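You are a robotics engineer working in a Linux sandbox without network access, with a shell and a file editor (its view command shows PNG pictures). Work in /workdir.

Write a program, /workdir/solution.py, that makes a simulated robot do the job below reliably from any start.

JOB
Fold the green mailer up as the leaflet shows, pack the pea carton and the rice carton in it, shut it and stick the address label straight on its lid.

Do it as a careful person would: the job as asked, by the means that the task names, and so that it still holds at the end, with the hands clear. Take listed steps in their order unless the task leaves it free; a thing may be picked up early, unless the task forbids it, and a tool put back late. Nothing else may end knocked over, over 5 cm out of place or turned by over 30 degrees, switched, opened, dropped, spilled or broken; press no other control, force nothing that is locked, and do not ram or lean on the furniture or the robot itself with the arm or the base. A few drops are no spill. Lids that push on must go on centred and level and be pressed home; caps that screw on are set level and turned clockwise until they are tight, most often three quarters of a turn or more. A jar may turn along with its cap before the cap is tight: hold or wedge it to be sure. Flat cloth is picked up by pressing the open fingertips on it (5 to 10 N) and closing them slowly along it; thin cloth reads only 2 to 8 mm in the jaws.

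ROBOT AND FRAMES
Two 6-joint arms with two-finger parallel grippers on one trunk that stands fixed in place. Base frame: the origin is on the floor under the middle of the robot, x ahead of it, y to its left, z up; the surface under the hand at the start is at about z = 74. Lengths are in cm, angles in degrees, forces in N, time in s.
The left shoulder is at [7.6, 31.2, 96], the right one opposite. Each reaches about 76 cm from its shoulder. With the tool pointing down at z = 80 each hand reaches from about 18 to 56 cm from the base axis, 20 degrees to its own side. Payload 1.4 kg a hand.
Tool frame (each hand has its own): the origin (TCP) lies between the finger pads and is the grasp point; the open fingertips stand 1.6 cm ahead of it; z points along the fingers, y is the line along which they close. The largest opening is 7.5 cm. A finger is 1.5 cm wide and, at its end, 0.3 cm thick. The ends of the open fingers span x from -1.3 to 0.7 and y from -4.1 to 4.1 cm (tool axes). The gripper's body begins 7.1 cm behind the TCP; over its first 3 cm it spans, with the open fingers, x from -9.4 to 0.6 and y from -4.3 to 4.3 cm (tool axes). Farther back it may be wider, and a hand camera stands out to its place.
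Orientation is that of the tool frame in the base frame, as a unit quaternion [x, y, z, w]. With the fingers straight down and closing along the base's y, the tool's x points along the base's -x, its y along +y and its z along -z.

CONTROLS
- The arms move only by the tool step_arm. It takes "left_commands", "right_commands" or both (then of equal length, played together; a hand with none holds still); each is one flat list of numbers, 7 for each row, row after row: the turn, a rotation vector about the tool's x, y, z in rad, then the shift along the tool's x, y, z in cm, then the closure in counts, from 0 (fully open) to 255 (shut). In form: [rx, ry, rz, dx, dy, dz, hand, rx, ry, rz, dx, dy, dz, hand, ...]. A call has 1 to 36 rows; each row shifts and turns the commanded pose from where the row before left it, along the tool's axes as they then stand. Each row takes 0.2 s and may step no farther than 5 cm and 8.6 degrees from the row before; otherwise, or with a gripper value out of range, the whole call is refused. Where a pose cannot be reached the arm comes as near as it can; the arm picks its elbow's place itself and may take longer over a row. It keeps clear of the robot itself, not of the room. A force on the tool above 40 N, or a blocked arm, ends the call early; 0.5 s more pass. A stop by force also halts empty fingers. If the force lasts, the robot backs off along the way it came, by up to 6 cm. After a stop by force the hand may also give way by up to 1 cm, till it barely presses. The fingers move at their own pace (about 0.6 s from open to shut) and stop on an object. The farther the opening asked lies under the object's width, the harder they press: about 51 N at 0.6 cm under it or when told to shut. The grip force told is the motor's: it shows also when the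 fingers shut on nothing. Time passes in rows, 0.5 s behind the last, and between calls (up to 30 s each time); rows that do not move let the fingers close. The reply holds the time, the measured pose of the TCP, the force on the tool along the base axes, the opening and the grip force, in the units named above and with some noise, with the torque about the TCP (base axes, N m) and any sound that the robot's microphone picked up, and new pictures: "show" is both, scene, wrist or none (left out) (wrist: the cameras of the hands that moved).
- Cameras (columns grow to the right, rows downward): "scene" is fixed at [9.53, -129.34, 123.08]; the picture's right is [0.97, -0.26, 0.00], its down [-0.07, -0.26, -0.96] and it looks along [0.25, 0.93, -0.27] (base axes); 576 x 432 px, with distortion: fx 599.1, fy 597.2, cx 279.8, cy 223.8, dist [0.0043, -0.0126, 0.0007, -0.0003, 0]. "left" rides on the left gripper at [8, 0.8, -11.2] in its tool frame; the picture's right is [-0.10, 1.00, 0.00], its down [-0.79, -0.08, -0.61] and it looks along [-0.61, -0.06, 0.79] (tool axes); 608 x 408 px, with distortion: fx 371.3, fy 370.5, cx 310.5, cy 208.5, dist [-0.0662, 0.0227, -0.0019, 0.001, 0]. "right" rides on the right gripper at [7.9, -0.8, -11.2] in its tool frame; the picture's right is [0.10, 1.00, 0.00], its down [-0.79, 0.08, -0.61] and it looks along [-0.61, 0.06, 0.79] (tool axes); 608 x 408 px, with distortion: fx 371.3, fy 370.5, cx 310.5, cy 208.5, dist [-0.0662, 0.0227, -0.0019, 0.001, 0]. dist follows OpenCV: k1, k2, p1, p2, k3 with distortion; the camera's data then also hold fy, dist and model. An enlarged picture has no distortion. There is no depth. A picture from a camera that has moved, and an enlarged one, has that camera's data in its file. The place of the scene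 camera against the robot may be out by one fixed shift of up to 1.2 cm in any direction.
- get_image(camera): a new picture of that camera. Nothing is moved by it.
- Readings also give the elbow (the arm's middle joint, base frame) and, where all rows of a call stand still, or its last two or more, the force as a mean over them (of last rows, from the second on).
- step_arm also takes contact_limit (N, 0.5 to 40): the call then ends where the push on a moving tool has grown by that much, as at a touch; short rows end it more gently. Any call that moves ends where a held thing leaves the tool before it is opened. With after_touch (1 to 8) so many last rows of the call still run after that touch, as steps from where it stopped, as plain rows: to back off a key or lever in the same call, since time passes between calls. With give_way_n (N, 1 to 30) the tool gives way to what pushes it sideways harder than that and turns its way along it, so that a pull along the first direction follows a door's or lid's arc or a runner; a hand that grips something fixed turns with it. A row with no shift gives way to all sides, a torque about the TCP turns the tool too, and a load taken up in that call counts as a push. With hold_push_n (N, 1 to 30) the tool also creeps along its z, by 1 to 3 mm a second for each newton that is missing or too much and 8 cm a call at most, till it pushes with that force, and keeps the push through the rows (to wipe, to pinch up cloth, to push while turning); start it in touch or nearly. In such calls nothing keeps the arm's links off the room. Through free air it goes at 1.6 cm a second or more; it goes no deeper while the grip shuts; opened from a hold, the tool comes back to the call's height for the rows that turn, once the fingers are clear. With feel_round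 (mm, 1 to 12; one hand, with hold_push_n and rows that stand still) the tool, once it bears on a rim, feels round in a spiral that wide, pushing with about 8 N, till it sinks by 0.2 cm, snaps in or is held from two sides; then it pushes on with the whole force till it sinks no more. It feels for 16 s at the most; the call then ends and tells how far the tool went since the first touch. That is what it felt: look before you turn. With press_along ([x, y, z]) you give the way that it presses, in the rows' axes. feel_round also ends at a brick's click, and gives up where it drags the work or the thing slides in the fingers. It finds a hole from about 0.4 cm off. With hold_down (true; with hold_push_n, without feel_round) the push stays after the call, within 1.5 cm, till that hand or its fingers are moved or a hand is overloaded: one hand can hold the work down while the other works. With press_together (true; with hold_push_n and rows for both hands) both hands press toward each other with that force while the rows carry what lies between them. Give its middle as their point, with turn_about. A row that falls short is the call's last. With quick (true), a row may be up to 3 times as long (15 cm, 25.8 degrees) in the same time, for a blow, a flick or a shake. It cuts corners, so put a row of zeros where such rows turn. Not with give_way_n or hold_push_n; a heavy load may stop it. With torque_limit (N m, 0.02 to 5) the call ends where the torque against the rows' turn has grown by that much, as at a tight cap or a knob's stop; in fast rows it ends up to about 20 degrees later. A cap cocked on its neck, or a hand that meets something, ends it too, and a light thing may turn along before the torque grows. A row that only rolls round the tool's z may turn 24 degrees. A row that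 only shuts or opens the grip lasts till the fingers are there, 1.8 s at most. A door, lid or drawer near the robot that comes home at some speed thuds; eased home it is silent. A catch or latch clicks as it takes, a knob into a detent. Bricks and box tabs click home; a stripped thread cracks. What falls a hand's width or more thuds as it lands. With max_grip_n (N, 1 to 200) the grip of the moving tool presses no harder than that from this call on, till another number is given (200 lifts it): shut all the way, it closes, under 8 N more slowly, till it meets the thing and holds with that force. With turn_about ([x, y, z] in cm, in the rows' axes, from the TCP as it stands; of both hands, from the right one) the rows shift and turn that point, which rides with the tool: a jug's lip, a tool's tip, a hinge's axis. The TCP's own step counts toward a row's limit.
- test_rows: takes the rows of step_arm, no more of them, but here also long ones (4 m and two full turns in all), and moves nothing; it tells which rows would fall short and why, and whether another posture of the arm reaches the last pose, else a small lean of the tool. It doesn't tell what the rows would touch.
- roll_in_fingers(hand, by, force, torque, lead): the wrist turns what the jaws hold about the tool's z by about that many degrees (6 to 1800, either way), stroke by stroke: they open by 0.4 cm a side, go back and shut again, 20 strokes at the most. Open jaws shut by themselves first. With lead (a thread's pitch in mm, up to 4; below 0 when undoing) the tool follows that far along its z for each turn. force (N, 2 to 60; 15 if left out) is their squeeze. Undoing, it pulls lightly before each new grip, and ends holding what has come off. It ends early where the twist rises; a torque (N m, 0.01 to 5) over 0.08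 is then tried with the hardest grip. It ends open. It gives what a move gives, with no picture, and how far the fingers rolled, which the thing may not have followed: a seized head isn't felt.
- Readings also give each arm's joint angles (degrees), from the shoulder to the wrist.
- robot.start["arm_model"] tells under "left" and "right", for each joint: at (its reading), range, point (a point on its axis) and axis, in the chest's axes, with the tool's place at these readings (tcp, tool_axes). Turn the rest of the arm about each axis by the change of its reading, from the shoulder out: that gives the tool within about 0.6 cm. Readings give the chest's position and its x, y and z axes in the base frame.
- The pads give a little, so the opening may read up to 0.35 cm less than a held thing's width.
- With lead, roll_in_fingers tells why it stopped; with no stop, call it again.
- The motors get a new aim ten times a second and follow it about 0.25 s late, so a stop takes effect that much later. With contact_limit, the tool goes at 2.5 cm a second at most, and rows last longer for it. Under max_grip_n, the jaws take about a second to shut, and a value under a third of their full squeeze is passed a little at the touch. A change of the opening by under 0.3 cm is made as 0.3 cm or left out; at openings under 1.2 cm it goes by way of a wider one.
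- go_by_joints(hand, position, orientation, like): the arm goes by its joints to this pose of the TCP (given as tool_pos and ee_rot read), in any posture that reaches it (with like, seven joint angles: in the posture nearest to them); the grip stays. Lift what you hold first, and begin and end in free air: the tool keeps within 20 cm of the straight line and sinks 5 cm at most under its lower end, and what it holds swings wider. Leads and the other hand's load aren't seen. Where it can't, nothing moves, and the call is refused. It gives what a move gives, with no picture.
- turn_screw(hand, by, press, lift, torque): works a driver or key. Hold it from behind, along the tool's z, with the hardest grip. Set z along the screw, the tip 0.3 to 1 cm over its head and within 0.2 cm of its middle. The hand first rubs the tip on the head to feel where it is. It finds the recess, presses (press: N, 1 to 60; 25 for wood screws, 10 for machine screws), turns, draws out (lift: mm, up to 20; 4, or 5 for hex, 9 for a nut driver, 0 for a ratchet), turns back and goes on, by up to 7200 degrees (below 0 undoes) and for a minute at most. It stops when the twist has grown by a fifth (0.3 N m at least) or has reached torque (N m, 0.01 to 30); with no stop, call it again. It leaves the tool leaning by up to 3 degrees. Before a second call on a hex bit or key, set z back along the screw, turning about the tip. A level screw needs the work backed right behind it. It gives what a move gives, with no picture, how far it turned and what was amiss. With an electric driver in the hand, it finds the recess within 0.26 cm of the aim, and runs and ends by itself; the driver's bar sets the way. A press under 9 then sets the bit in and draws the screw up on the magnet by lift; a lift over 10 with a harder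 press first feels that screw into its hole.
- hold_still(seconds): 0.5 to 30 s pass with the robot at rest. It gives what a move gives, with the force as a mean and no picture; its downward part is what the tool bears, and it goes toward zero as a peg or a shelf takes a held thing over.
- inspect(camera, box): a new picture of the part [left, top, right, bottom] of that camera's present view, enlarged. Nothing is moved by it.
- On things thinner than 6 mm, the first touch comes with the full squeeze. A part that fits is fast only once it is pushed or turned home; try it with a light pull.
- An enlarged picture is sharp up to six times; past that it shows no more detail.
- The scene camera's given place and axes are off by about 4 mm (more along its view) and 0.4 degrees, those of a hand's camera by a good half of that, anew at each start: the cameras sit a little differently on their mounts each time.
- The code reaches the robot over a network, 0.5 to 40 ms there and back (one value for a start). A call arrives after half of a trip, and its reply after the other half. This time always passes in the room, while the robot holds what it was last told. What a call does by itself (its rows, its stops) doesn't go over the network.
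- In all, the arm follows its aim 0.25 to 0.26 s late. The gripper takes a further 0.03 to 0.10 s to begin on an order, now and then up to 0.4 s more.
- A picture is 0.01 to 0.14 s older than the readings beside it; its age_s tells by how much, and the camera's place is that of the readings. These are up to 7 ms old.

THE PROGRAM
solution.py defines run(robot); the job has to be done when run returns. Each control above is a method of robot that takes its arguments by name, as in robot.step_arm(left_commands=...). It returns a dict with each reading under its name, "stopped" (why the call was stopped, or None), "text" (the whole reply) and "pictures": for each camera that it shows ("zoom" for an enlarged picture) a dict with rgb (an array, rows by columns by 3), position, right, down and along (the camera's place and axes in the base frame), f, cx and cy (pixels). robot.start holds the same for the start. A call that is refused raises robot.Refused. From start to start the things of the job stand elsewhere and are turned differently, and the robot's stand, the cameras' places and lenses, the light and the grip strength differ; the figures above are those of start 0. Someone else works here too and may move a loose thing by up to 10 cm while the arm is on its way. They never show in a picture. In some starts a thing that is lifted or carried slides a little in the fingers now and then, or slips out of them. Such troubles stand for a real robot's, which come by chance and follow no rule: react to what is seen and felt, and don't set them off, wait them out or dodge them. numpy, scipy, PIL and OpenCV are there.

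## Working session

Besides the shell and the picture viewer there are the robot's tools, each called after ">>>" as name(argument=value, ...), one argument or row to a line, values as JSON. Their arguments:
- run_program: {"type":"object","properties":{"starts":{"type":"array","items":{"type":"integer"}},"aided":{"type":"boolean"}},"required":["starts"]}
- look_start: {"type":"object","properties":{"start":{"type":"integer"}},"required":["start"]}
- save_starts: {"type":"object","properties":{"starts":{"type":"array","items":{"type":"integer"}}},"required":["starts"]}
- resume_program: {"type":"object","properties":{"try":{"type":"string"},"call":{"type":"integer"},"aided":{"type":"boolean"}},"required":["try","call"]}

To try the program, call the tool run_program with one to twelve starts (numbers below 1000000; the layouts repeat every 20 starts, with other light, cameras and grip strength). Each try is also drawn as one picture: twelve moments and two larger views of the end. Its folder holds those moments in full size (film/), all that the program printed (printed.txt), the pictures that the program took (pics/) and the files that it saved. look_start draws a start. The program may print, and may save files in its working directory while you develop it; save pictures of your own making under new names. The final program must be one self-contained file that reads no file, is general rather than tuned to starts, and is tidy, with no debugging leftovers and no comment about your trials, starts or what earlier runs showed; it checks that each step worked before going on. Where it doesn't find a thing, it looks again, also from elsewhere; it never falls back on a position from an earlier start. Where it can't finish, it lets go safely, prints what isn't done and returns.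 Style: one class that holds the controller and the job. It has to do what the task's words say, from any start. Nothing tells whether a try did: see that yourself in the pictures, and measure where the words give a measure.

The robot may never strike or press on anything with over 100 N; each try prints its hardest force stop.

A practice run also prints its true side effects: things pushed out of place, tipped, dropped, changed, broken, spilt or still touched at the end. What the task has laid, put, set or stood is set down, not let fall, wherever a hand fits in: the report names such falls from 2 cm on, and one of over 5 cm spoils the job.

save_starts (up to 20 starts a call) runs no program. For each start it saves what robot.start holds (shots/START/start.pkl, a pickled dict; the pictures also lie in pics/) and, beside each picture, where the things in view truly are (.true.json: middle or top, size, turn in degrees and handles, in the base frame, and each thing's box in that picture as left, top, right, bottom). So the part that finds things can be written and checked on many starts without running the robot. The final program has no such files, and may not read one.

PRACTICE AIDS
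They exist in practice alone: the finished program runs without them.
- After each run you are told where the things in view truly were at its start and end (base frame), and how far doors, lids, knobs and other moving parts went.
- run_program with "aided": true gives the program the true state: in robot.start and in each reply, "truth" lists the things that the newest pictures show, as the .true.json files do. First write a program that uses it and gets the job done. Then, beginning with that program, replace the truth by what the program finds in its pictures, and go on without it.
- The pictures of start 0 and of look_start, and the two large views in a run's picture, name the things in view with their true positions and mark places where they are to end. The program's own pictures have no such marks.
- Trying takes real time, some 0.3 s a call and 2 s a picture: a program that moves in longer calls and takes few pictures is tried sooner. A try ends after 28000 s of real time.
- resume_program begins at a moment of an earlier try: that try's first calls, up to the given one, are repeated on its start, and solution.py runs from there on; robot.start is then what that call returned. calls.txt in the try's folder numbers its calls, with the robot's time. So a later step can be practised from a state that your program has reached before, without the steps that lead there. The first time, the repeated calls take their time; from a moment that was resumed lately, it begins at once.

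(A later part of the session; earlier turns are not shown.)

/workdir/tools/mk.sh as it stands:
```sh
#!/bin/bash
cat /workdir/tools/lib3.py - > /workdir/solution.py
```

```bash
cd /workdir; ls; wc -l tools/*.py
```

```text
pics
runs
shots
solution.py
start0
tools
   29 tools/blank.py
   36 tools/body.py
   52 tools/dry.py
   18 tools/ev.py
   15 tools/geo.py
   16 tools/grip.py
   34 tools/kin.py
   69 tools/lib0.py
  115 tools/lib1.py
  145 tools/lib2.py
  183 tools/lib3.py
   26 tools/maps.py
   28 tools/opt.py
   39 tools/ortho0.py
    6 tools/r1.py
   39 tools/s0.py
   50 tools/s1.py
   27 tools/s2.py
   12 tools/s3.py
   45 tools/s4.py
  102 tools/s5.py
   12 tools/tv.py
 1098 total
```

```bash
cd /workdir; cat tools/lib3.py
```

```text
import json, pickle, time, re
import numpy as np, cv2
from scipy.spatial.transform import Rotation as Rot
np.set_printoptions(precision=1, suppress=True, linewidth=160)
DOWN=np.diag([-1.,1,-1]); MIR=np.diag([1.,-1,1])
def rz(a): return Rot.from_euler('z',a,degrees=True).as_matrix()
def ry(a): return Rot.from_euler('y',a,degrees=True).as_matrix()
def rx(a): return Rot.from_euler('x',a,degrees=True).as_matrix()
def sind(a): return np.sin(np.radians(a))
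def cosd(a): return np.cos(np.radians(a))
def rot(axis,a):
    x,y,z=axis; c,s=np.cos(a),np.sin(a); C=1-c
    return np.array([[c+x*x*C,x*y*C-z*s,x*z*C+y*s],[y*x*C+z*s,c+y*y*C,y*z*C-x*s],[z*x*C-y*s,z*y*C+x*s,c+z*z*C]])
def logm(R):
    w=0.5*np.array([R[2,1]-R[1,2],R[0,2]-R[2,0],R[1,0]-R[0,1]]); s=np.linalg.norm(w); c=(np.trace(R)-1)/2
    if s<1e-7: return w if c>0 else Rot.from_matrix(R).as_rotvec()
    return w*np.arctan2(s,c)/s
class Arm:
    def __init__(s,start,h):
        m=start['arm_model'][h]; k=[0,1,3,4,5,6]; s.k=k
        c=np.array(start['chest position'])
        s.q0=np.radians(np.array(m['at'])[k]); s.rng=np.radians(np.array(m['range'])[k])
        s.pt=np.array(m['point'])[k]+c; s.ax=np.array(m['axis'])[k]; s.ax/=np.linalg.norm(s.ax,axis=1)[:,None]
        s.tcp=np.array(m['tcp'])+c; s.R0=Rot.from_matrix(np.array(m['tool_axes']).T).as_matrix()
    def fk(s,q):
        R=np.eye(3); t=np.zeros(3); P=np.zeros((6,3)); A=np.zeros((6,3))
        for i in range(6):
            P[i]=R@s.pt[i]+t; A[i]=R@s.ax[i]
            Ri=rot(s.ax[i],q[i]-s.q0[i]); t=t+R@(s.pt[i]-Ri@s.pt[i]); R=R@Ri
        return R@s.tcp+t,R@s.R0,P,A
    def ik(s,p,R,q,it=40,lead=0):
        lo=s.rng[:,0]+np.radians([3,3,15,2.5,3,3])-lead; hi=s.rng[:,1]-np.radians([3,3,3,2.5,3,3])-lead; q=np.clip(q,lo,hi)
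        for _ in range(it):
            p1,R1,P,A=s.fk(q); e=np.r_[p-p1,6*logm(R@R1.T)]; J=np.vstack([np.cross(A,p1-P).T,6*A.T])
            for k in range(2):
                dq=np.linalg.solve(J.T@J+(0.2+12*min(np.linalg.norm(e),1))*np.eye(6),J.T@e); out=((q<=lo)&(dq<0))|((q>=hi)&(dq>0))
                if not out.any(): break
                J[:,out]=0
            q=np.clip(q+dq*min(1,0.3/max(np.abs(dq).max(),1e-9)),lo,hi)
            if np.abs(dq).max()<2e-3: break
        return q,np.linalg.norm(e[:3]),np.degrees(np.linalg.norm(e[3:])/6)
KQ=np.array([70,75,80,11,11,10.]); FRIC=np.radians([0.21,0.6,0.5,0.32,0.38,0.32]); SAG=np.radians([0,0.05,-0.22,0,0,0])
def H(fwd=0,inw=0,yaw=0): return ry(-fwd)@rx(inw)@rz(yaw)@DOWN
def P(q,R,w=0.,f=0,n=1,z=1.6,x=0.,F=(0,0,0),**S):
    """right-hand terms; f=+-1: point is on the pad of the finger at tool +-y"""
    return (np.array(q,float),R,w,np.array([x,f*w/2,z]),n,np.array(F,float),S)
HANDS=('left','right')
class C:
    def __init__(s,robot):
        s.robot=robot; s.r=robot.start if 'left_tool_pos' in robot.start else robot.hold_still(seconds=0.5)
        s.cmd={h:s.pose(h) for h in HANDS}
        s.arm={h:Arm(robot.start,h) for h in HANDS}; s.q={h:np.radians(np.array(s.r[h+'_joint angles'])[s.arm[h].k]) for h in HANDS}
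        s.fr={h:np.zeros(6) for h in HANDS}; s.last=dict(s.q); s.T={}; s.upd(robot.start)
        s.most=np.zeros(2); s.t={}; s.lead={}; s.bias={}; [s.rest(h) for h in HANDS]; r=robot.get_image(camera='scene'); s.upd(r); s.scene=r['pictures']['scene']; s.snaps=[]; s.frame(); s.n=1; s.sync()
    def upd(s,r):
        for t in r.get('truth',[]) or []: s.T[t['name']]=t
    def pose(s,h): return np.array(s.r[h+'_tool_pos'],float), Rot.from_quat(s.r[h+'_ee_rot']).as_matrix()
    def shape(s,**a):
        if type(s.robot).__name__=='Dry': s.robot.ang.update(a)
    def frame(s):
        m=s.T['green mailer']; s.phi=m['yaw']+90; s.o=np.array([m['centre'][0],m['centre'][1],74.]); s.M=rz(s.phi)
    def at(s,o,phi): s.o=np.array(o,float); s.phi=phi; s.M=rz(phi)
    def solve(s,h,p,R):
        a=s.arm[h]; d=p-a.pt[0]; j=np.r_[np.arctan2(d[1],d[0]),np.radians([25,85,60,90,0])]
        for _ in range(3): j,ep,er=a.ik(p,R,j,40)
        return j,ep,er
    def look(s):
        if type(s.robot).__name__!='Dry': s.upd(s.robot.get_image(camera='scene')); s.n+=1
        s.frame()
    def W(s,u,v,z): return s.o+s.M@np.array([u,v,z],float)
    def world(s,h,wp):
        if isinstance(wp,dict): return wp
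        q,R,w,off,n,F,S=wp
        if h=='left': q=MIR@q; R=MIR@R@MIR; off=MIR@off; F=MIR@F
        R=s.M@R
        return dict(p=s.W(*q)-R@off,R=R,w=w,off=off,F=s.M@F,n=n,S=S)
    def command(s,h,t):
        a=s.arm[h]; j,ep,er=a.ik(t['p']+s.bias[h],t['R'],s.q[h],30,s.lead[h]); s.q[h]=j; p0,R0,Pj,Aj=a.fk(j)
        s.short[h]=np.maximum(s.short[h],(ep,er))
        if type(s.robot).__name__=='Dry': s.robot.want[h]=j
        dq=np.cross(Aj,p0+R0@t['off']-Pj)@t['F']/100/KQ
        s.fr[h]=np.clip(s.fr[h]+(j+dq-s.last[h])/0.007,-1,1); s.last[h]=j+dq; s.lead[h]=dq+s.fr[h]*FRIC+SAG
        p1,R1=a.fk(j+s.lead[h])[:2]; s.gap[h]=np.maximum(s.gap[h],(np.linalg.norm(p1-p0),np.degrees(np.linalg.norm(logm(R1@R0.T)))))
        return p1,R1
    def sync(s):
        if type(s.robot).__name__=='Dry': return
        for h in HANDS:
            p,R=s.pose(h); p=p+V(0,0,0.5); s.r=s.robot.go_by_joints(hand=h,position=list(p),orientation=list(Rot.from_matrix(R).as_quat()),like=list(s.r[h+'_joint angles'])); s.n+=1; s.cmd[h]=(p,R); s.rest(h)
    def wait(s,t): s.r=s.robot.hold_still(seconds=t); s.n+=1
    def use(s,h): s.A=h; s.B=HANDS[h=='left']
    def rest(s,h):
        p,R=s.pose(h); s.q[h]=np.radians(np.array(s.r[h+'_joint angles'])[s.arm[h].k]); s.last[h]=s.q[h]; s.lead[h]=np.zeros(6); s.bias[h]=np.zeros(3)
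        s.t[h]=dict(p=p,R=R,w=s.t[h]['w'] if h in s.t else s.r[h+'_width'],off=s.t[h]['off'] if h in s.t else V(0,0,1.6),F=np.zeros(3),n=1)
    def go(s,A=(),B=(),left=(),right=(),step=3,turn=7,show='none',soft=False,depth=0,**kw):
        if A or B: left,right=(A,B) if s.A=='left' else (B,A)
        ways={h:[s.world(h,w) for w in v] for h,v in (('left',left),('right',right)) if v}
        own=[]; rs={h:[] for h in ways}; track={h:[] for h in ways}; s.short={h:np.zeros(2) for h in ways}; s.gap={h:np.zeros(2) for h in ways}
        for i in range(max(len(v) for v in ways.values())):
            n=1; seg={}
            for h,v in ways.items():
                a,b=s.t[h],v[min(i,len(v)-1)]; rv=Rot.from_matrix(a['R'].T@b['R']).as_rotvec(); seg[h]=(a,b,rv); s.t[h]=b
                n=int(max(n,b['n'] if i<len(v) else 1,np.ceil(np.linalg.norm(b['p']-a['p'])/step),np.ceil(np.degrees(np.linalg.norm(rv))/turn),np.ceil(np.linalg.norm(b['F']-a['F'])/5)))
            for f in np.arange(1,n+1)/n:
                d={}
                for h,(a,b,rv) in seg.items():
                    t={k:a[k]+f*(b[k]-a[k]) for k in ('p','w','off','F')}; t['R']=a['R']@Rot.from_rotvec(rv*f).as_matrix()
                    p1,R1=s.command(h,t); p,R=s.cmd[h]; d[h]=(p1-p,Rot.from_matrix(R.T@R1).as_rotvec(),int(round(255*(1-np.clip(t['w'],0,7.5)/7.5))))
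                if type(s.robot).__name__=='Dry': s.robot.check(s,seg,f)
                k=int(max(max(np.linalg.norm(x[0])/4.8,np.linalg.norm(x[1])/0.145) for x in d.values()))+1
                own+=[i]*k
                for h,(dp,rv,g) in d.items():
                    for _ in range(k):
                        p,R=s.cmd[h]; rs[h].append([*rv/k,*R.T@dp/k,g]); s.cmd[h]=(p+dp/k,R@Rot.from_rotvec(rv/k).as_matrix()); track[h].append(s.cmd[h])
        for h,(ep,er) in s.short.items():
            if ep>0.5 or er>2.5: print(f'   short {h} {ep:.1f}cm {er:.0f}deg')
        n=max(len(v) for v in rs.values())
        for i in range(0,n,36):
            a={h+'_commands':[float(x) for r in v[i:i+36] for x in r] for h,v in rs.items()}
            s.r=s.robot.step_arm(show=show if i+36>=n else 'none',**a,**kw); s.upd(s.r); s.n+=1
            bad=[l for l in s.r['text'].split('\n') if any(k in l for k in ('reach','short','sound','heard','click','left the','thud'))]
            if bad and not s.r['stopped']: print('   !!',[b[:120] for b in bad])
            if s.r['stopped']:
                print('STOP',s.r['stopped'][:70],s.gap)
                keep={h:s.t[h] for h in HANDS if h not in ways}; s.say('   at stop',*HANDS)
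                if 'left the tool' in s.r['stopped'] and depth<4:
                    j=own[min(i+int(re.search(r'row (\d+)',s.r['stopped']).group(1))-1,len(own)-1)]; more={h:v[min(j,len(v)-1):] for h,v in (('left',left),('right',right)) if v}
                    for h in ways: s.cmd[h]=s.pose(h); s.rest(h); s.t[h]['w']=s.r[h+'_width']-0.1
                    for h,t in keep.items():
                        if np.any(t['F']) and -s.r[h+'_wrist_force'][2]*t['F'][2]<0.55*t['F'][2]**2: s.cmd[h]=s.pose(h); s.rest(h); s.go(**{h:[t]})
                    return s.go(**more,step=step,turn=turn,show=show,soft=soft,depth=depth+1,**kw)
                for h in HANDS: s.cmd[h]=s.pose(h); s.rest(h)
                if not soft: s.snap('stop'); raise SystemError('stopped')
                return False
            m=re.search(r'out of reach.*?row (\d+)',s.r['text'])
            if m:
                for h in ways: s.cmd[h]=track[h][i+int(m.group(1))-1]; s.rest(h)
                return False
        for h in ways: s.most=np.maximum(s.most,s.gap[h])
        return True
    def where(s,h):
        p,R=s.pose(h); q=s.M.T@(p+R@s.t[h]['off']-s.o)
        return MIR@q if h=='left' else q
    def tilt(s,h):
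        z=s.M.T@s.pose(h)[1][:,2]; z=MIR@z if h=='left' else z
        return np.round(np.degrees([np.arctan2(z[0],-z[2]),np.arcsin(z[1])])).astype(int)
    def force(s,h):
        q=s.M.T@np.array(s.r[h+'_wrist_force']); return MIR@q if h=='left' else q
    def say(s,tag,*hs):
        if type(s.robot).__name__=='Dry': return
        hs=[getattr(s,h) if len(h)==1 else h for h in hs]
        print(tag,*[f"{h[0].upper()}{s.where(h)} F{np.round(s.force(h)).astype(int)} w{s.r[h+'_width']:.2f} t{s.tilt(h)}" for h in hs])
    def zoom(s,Pt,size):
        c=s.scene
        d=np.array(Pt)-c['position']; z=d@c['along']
        u=c['f']*(d@c['right'])/z+c['cx']; v=c['f']*(d@c['down'])/z+c['cy']; w=c['f']*size/z/2
        u=np.clip(u,w,576-w); v=np.clip(v,.75*w,432-.75*w)
        r=s.robot.inspect(camera='scene',box=[int(max(0,u-w)),int(max(0,v-.75*w)),int(min(576,u+w)),int(min(432,v+.75*w))]); s.upd(r); s.n+=1
        return r['pictures']['zoom']['rgb']
    def probe(s,tag=''):
        if type(s.robot).__name__=='Dry': return
        s.zoom(s.W(6.15,0,3),7); s.zoom(s.W(0,10,5),16); s.zoom(s.W(-2,-9,4),14)
        if tag: print(f'[{s.n}]',tag,s.angles())
    def ang(s,n): return s.T.get('green mailer '+n,{}).get('now',0)
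    def angles(s):
        return ' '.join(''.join(w[0] for w in n[13:].split())+'='+str(round(t['now'])) for n,t in sorted(s.T.items()) if 'now' in t and abs(t['now'])>2.5)
    def snap(s,tag,cam='scene',q=(0,0,5),size=48,box=None):
        if type(s.robot).__name__=='Dry': return print('--',tag,end=' ')
        if cam=='scene': im=s.zoom(s.W(*q),size)
        elif box: r=s.robot.inspect(camera=cam,box=list(box)); s.upd(r); im=r['pictures']['zoom']['rgb']; s.n+=1
        else: r=s.robot.get_image(camera=cam); s.upd(r); im=r['pictures'][cam]['rgb']; s.n+=1
        m=s.T['green mailer']
        print(f'[{s.n}]',tag,s.angles(),'|',*m['centre'][:2],m['yaw']+90,m['tilt'] or '')
        im=cv2.resize(im,(448,320),interpolation=cv2.INTER_AREA); im=(255*(im/255.)**0.75).astype('u1'); cv2.putText(im,tag,(5,20),0,0.7,(255,255,0),2)
        s.snaps.append(im); s.sheet()
    def sheet(s):
        k=(len(s.snaps)-1)//12; name=f'sheet{k}.png'; ims=list(s.snaps)[12*k:]; cols=3 if len(ims)<=9 else 4
        while len(ims)%cols: ims.append(ims[0]*0)
        cv2.imwrite(name,np.vstack([np.hstack(ims[i:i+cols]) for i in range(0,len(ims),cols)])[...,::-1])
def V(*a): return np.array(a,float)
def reach(h,p,least=0):
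    """tilt (fwd,inw) that the hand needs at world point p"""
    d=V(p[0]-6,(p[1] if h=='right' else -p[1])+30); r=np.linalg.norm(d)
    return d/r*np.clip((r-47)*2.2,least,45)
```

```bash
cd /workdir; cat tools/s5.py; cat tools/b.sh
```

```text
def pack(c,name,v):
    c.use('left'); t=c.T[name]; box=(c.o,c.phi); o=V(*t['centre'][:2],74.9); best=None; a=c.arm['left']
    for roll_ in (0,4,-4,8,-8,12,-12,16,-16):
        for yaw in (t['yaw'],t['yaw']+180):
            R=rz(yaw)@MIR@G(30,roll_)@MIR; j,ep,er=c.solve('left',o+rz(yaw)@V(-1,0,2),R)
            cost=ep*30+er*10+abs(roll_)+2*abs(j[5])
            if best is None or cost<best[0]: best=(cost,yaw,roll_)
    print(name,np.round(best,1)); yaw=(best[1]+180)%360-180; R=G(30,best[2]); c.at(o,yaw)
    c.go(A=[P((-3,0,16),R,7.5,z=0),P((-1.5,0,6),R,7.5,z=0),P((-1,0,2),R,7.5,z=0,n=4)]); c.go(A=[P((-1,0,2),R,0,z=0,n=6)],max_grip_n=20); c.say('got','A')
    c.go(A=[P((-1,0,5),R,0,z=0,n=2),P((-3,0,14),R,0,z=0)]); c.at(*box); R=H(30); F=(0,0,1)
    c.go(A=[P((-3,-10,15),R,0,z=0),P((-1.5,v,10),R,0,z=0,F=F),P((-1,v,8.3),R,0,z=0,F=F),P((-1,v,3.2),R,0,z=0,n=4,F=F),P((-0.5,v,2.3),R,0,z=0,n=3,F=(0,0,-2)),P((-0.5,v,2.3),R,0,z=0,n=2,F=(0,0,-2))]); c.say('set','A'); c.snap('set')
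    c.go(A=[P((-0.5,v,2.4),R,6.5,z=0,n=4),P((-1.5,v,9),R,6.5,z=0,n=3),P((-3,-12,15),R,6.5,z=0)],max_grip_n=200); c.look(); print(c.M.T@(c.T[name]['centre']-c.o),c.T[name]['yaw']-c.phi)
def lidpt(g,s,d,v):
    """lid at g degrees from shut; s along it, d in front of it"""
    return V(6.15-s*cosd(g)-d*sind(g),v,5.5+s*sind(g)-d*cosd(g))
def wings(c,top=100):
    both=lambda L:c.go(left=L,right=L)
    def w(om,wd=0,r=2.0,b=0,n=2,**k):
        R=rz(-om)@H(0,48,90); return P(lidpt(90,7,r*sind(om),-9.3-r*cosd(om))-b*R[:,2],R,wd,n=n,lw=om,llw=om,rlw=om,**k)
    both([w(0,5,b=9),w(0,5,b=4),w(0,5,n=3),w(0,0,n=4),w(0,0,n=2)]); c.say('wings','left','right')
    both([w(om,F=(0,0,-2)) for om in (20,40,60,80,top)]); c.say('wings','left','right'); c.snap('wings'); c.wait(2)
    both([w(80),w(62),w(60,4,n=3),w(60,4,b=6)]); c.snap('wings rest'); c.frame()
def follow(c,steps,f,gain=2.5,tol=0.35,tries=2,cap=20):
    """steps: hand -> (point, R, push direction, extra force, options)"""
    for st in steps:
        for _ in range(tries):
            c.go(**{h:[P(q,R,n=3,F=f[h]*V(*e)+F,**k)] for h,(q,R,e,F,k) in st.items()}); err={h:(q-c.where(h))@V(*e) for h,(q,R,e,F,k) in st.items()}
            for h in st: f[h]=float(np.clip(f[h]+np.clip(gain*err[h],-2,3),0,cap))
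            if max(err.values())<tol: break
        if type(c.robot).__name__!='Dry': print('  ',*[f'{h[0]} f{f[h]:.0f} e{err[h]:.1f}' for h in st],end=';')
CQ=V(-2,-3.2,3.1); RC=H(18,24,80)
def holdc(c,A=()):
    c.go(A=A,B=[P(CQ+(-3,-12,13),RC),P(CQ+(-1,-3,10),RC)]); press(c,CQ,RC,16,5)
def flappt(a,wd=0,r=2.8,n=2,N=0,out=0,g=90,T=0,D=0):
    R=ry(-a-90+g)@H(0,50,90); q=lidpt(g,12+r*cosd(a),r*sind(a),-6.2-out)
    return P(q,R,wd,n=n,F=N*V(cosd(g),0,-sind(g))+T*V(sind(g),0,cosd(g))-(0,0,D),tf=a,lid=90-g)
def flap(c,top=120,back=36,low=33):
    f=flappt
    c.go(A=[f(0,5,out=10),f(0,5,out=4),f(0,5,n=3),f(0,0,n=4),f(0,0,n=2)]); c.say('flap','A')
    c.go(A=[f(k*top,N=2,g=90+k*back,T=5*min(1,0.3+2*k)) for k in np.linspace(0.15,1,6)]); c.say('flap','A'); c.snap('flap'); c.wait(3)
    c.go(A=[f(100,g=112,T=1.5),f(80,g=98,N=2),f(66,g=90,N=6)]); c.go(B=lift(c,CQ,RC,8)+[P(CQ+(0,-16,14),RC)])
    c.go(A=[f(a,g=g,N=N,T=-T,n=3) for a,g,N,T in ((62,80,8,1.5),(56,68,8,2),(49,56,7,2.5),(40,44,5,3),(28,low,3,3))]); c.say('carried','A'); c.snap('carried'); c.frame()
def wingtip(c,om,inw,g=90,out=0,gap=1.3,N=0,F=(0,0,0),n=2,r=3.2,w=None):
    d=r*sind(om)-0.15*cosd(om); Q=ry(g-90)
    return P(lidpt(g,7.2,d,-9.3-r*cosd(om)-0.15*sind(om)-out),Q@H(0,inw,90),w or d+0.15+gap,1,n=n,F=V(0,N*sind(om),0)+F,**{c.A[0]+'lw':om,'lid':90-g})
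def squeeze(c,inw,top):
    for r in (2.6,2.0,3.0):
        w=lambda om,r=r,**k:wingtip(c,om,inw,r=r,**k)
        c.go(A=[w(48,out=8),w(48,out=1.7,gap=1.6),w(55,gap=1.6),w(75,N=3.5,n=3,gap=1.5),w(95,N=6.5,n=3),w(115,N=7,gap=0.8,n=3),w(135,r+0.3,N=7,gap=0.3,n=3),w(150,3.2,N=6,gap=0,n=3),w(top,3.2,N=6,gap=0,n=3)],max_grip_n=20); c.say('squeezed','A'); c.snap('squeezed'); c.probe('squeezed')
        if 0.7<c.r[c.A+'_width']<2.4: return True
        c.go(A=[w(115,gap=3.5,n=3),w(90,out=3,gap=3.5),w(48,out=8)]); c.look()
def unsqueeze(c,inw,g=90):
    w=lambda om,**k:wingtip(c,om,inw,g,**k)
    c.go(A=[w(140,N=3,gap=0.3,n=3),w(115,N=2,gap=0.7,n=3),w(92,gap=0.9,n=3),w(90,out=2.5,gap=0.9),w(90,out=6,gap=0.9)],max_grip_n=200)
RB=H(6,35,90); RA=H(40,24,90)
def qb(g,up=0): return lidpt(g,8,-0.15-up,-2)
def tuck(c,low=33,top=114):
    r=2.8; qa=lambda g,a,up=0:lidpt(g,12+r*cosd(a)+(0.4+up)*sind(a),r*sind(a)-(0.4+up)*cosd(a),-1)
    b=lambda g:(qb(g),RB,(-sind(g),0,-cosd(g)),V(0,0,0),dict(lid=90-g))
    a=lambda g,t:(np.maximum(qa(g,t),(-99,-99,6.1)),RA,(sind(t-g+20*(t<85)),0,-cosd(t-g+20*(t<85))),V(0,0,0),dict(tf=t))
    c.go(B=[P(qb(low,6)+(0,-8,1),RB),P(qb(low,3),RB),P(qb(low),RB,n=3,F=(-1.5,0,-2.5))]); c.go(A=[flappt(30,2.6,g=low,n=4),flappt(30,2.6,g=low,out=7)]); c.snap('let go'); c.frame()
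    c.go(A=[P((-11,-12,14),H(45,42,90)),P((-13,-3,13),RA)]); f={c.A:1,c.B:3}
    follow(c,[{c.B:b(g)} for g in (33,)],f,3,tries=3); c.say('low','B'); c.probe('low')
    c.go(A=[P(qa(33,44,2),RA),P(qa(33,48),RA,n=2)])
    follow(c,[{c.B:b(g),c.A:a(g,t)} for g,t in ((33,65),(32,82),(30,98),(28,top))],f,tries=3,cap=14); c.say('pushed','A','B'); c.snap('pushed')
    follow(c,[{c.B:b(g),c.A:a(g,t)} for g,t in ((22,top),(17,top-2),(11,top-6))],f,tries=2,cap=15); c.say('in','A','B'); c.snap('in')
    c.go(A=[P((-6.3,-1,6.3),RA,n=3),P((-9,-1,7),RA),P((-11,-12,12),RA)]); f[c.B]=min(f[c.B],12)
    follow(c,[{c.B:b(g)} for g in (5,0,-4)],f,cap=15); c.say('home','B'); c.snap('home')
    c.go(B=[P(qb(0),RB,n=3),P(qb(0,3),RB),P((0,-14,15),RB)]); c.snap('shut'); c.frame()
def shut(c):
    wings(c)
    for h in ('right','left'):
        park(c); c.use(h); holdc(c); squeeze(c,60,160); c.wait(1.5); unsqueeze(c,60)
        if h=='right': c.go(B=lift(c,CQ,RC,8))
    c.probe('wings'); c.frame(); flap(c); tuck(c); park(c)
def aim(c,h,eye,at):
    """put the hand's camera at eye, looking at the point at (base frame)"""
    z=V(*at)-eye; z/=np.linalg.norm(z); y=np.cross(z,V(0,0,-1)); y/=np.linalg.norm(y); best=None
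    for k in (0,90,-90,45,-45):
        R=np.c_[np.cross(y,z),y,z]@rz(k)@ry(25); p=V(*eye)-R@V(8,0,-11.2); j,ep,er=c.solve(h,p,R)
        if best is None or ep+er<best[0]-0.3: best=(ep+er,p,R)
    o,phi=c.o,c.phi; c.at((0,0,0),0); _,p,R=best
    c.go(**{h:[P(MIR@p,MIR@R@MIR,7.5,z=0) if h=='left' else P(p,R,7.5,z=0)]}); c.at(o,phi)
def label(c,lay=True):
    c.use('right'); t=c.T['address label']; box=(c.o,c.phi); c.at(t['centre'],t['yaw']+90)
    def fits(p,R): j,ep,er=c.solve('right',p-1.6*R[:,2],R); return ep<0.15 and er<1.5
    if abs(box[1])>12: return
    fw,inw,yaw=next((f,i,y) for f in (60,52,45,37,30,22) for i,y in ((0,90),(0,-90),(12,-90),(-10,90),(24,-90),(32,-90)) if fits(c.W(-6,0,0),c.M@H(f,i,y)) and fits(c.W(-2,0,4),c.M@H(f,i,y)) and fits(box[0]+V(-2.7,-2,6),rz(box[1])@H(40,i,y)))
    print('label grip',fw,inw,yaw); R=H(fw,inw,yaw); lo=-1 if yaw<0 else 1; sn=lambda tag:c.snap(tag,cam='left',box=(210,50,410,190))
    c.go(A=[P((-8,0,9),R,3,lo)]); c.at(*box); c.go(left=[P((-8,-12,26),H(20,30,60),7.5)]); c.at(t['centre'],t['yaw']+90); aim(c,'left',c.W(4,32,22),c.W(-1,0,2))
    c.go(A=[P((-8,0,9),R,3,lo),P((-7.5,0,-0.6),R,3,lo),P((-3.9,0,-1.2),R,3,lo,n=4)]); c.say('under','A'); sn('under')
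    c.go(A=[P((-3.4,0,-0.3),R,1.5,lo,n=3),P((-3.0,0,0.1),R,0,n=4),P((-3.0,0,0.1),R,0,n=2)]); c.say('label','A'); sn('pinch')
    c.go(A=[P((-2.6,0,2),R,n=3),P((-1.8,0,4.5),R,n=3)]); sn('peel')
    c.go(A=[P((-1,0,8),R,n=3)]); c.say('off','A'); sn('off'); c.snap('off',cam='right'); print(c.T['address label']); c.at(*box); R=H(40,inw,yaw)
    if not lay: return
    c.go(left=[P((-8,-12,26),H(20,30,60),7.5),P((-4,-24,17),H(10,18,70),0)]); c.go(A=[P((-2.7,-2,17),R)]); c.snap('over',q=(0,0,10),size=32)
    for z in (13,10,7): c.go(A=[P((-2.7,-2,z),R,n=4)]); c.snap(f'z{z}',q=(0,0,8),size=28)
    RB=H(0,42,90); q=V(2.5,-1,5.65); c.go(B=[P(q+(0,-10,10),RB)]); press(c,q,RB,10,5)
    c.go(A=[P((-2.7,-2,7),R,1.5,lo,n=3),P((-7,-2,7.5),R,1.5,lo,n=5),P((-9,-8,12),R,1.5,lo)]); c.snap('free',q=(0,0,6),size=28)
    c.go(B=lift(c,q,RB,6)); c.snap('label',q=(0,0,6),size=28); print(c.M.T@(c.T['address label']['centre']-c.o),c.T['address label'])
def park(c):
    L=[P((-4,-24,17),H(10,18,70),0)]; c.go(left=L,right=L)
#!/bin/bash
cd /workdir; (cat tools/s[0-9].py; echo "def run(robot):"; echo "    c=C(robot); $1") | tools/mk.sh; shift; python3 tools/dry.py ${@:-39.5,-3,0}
```

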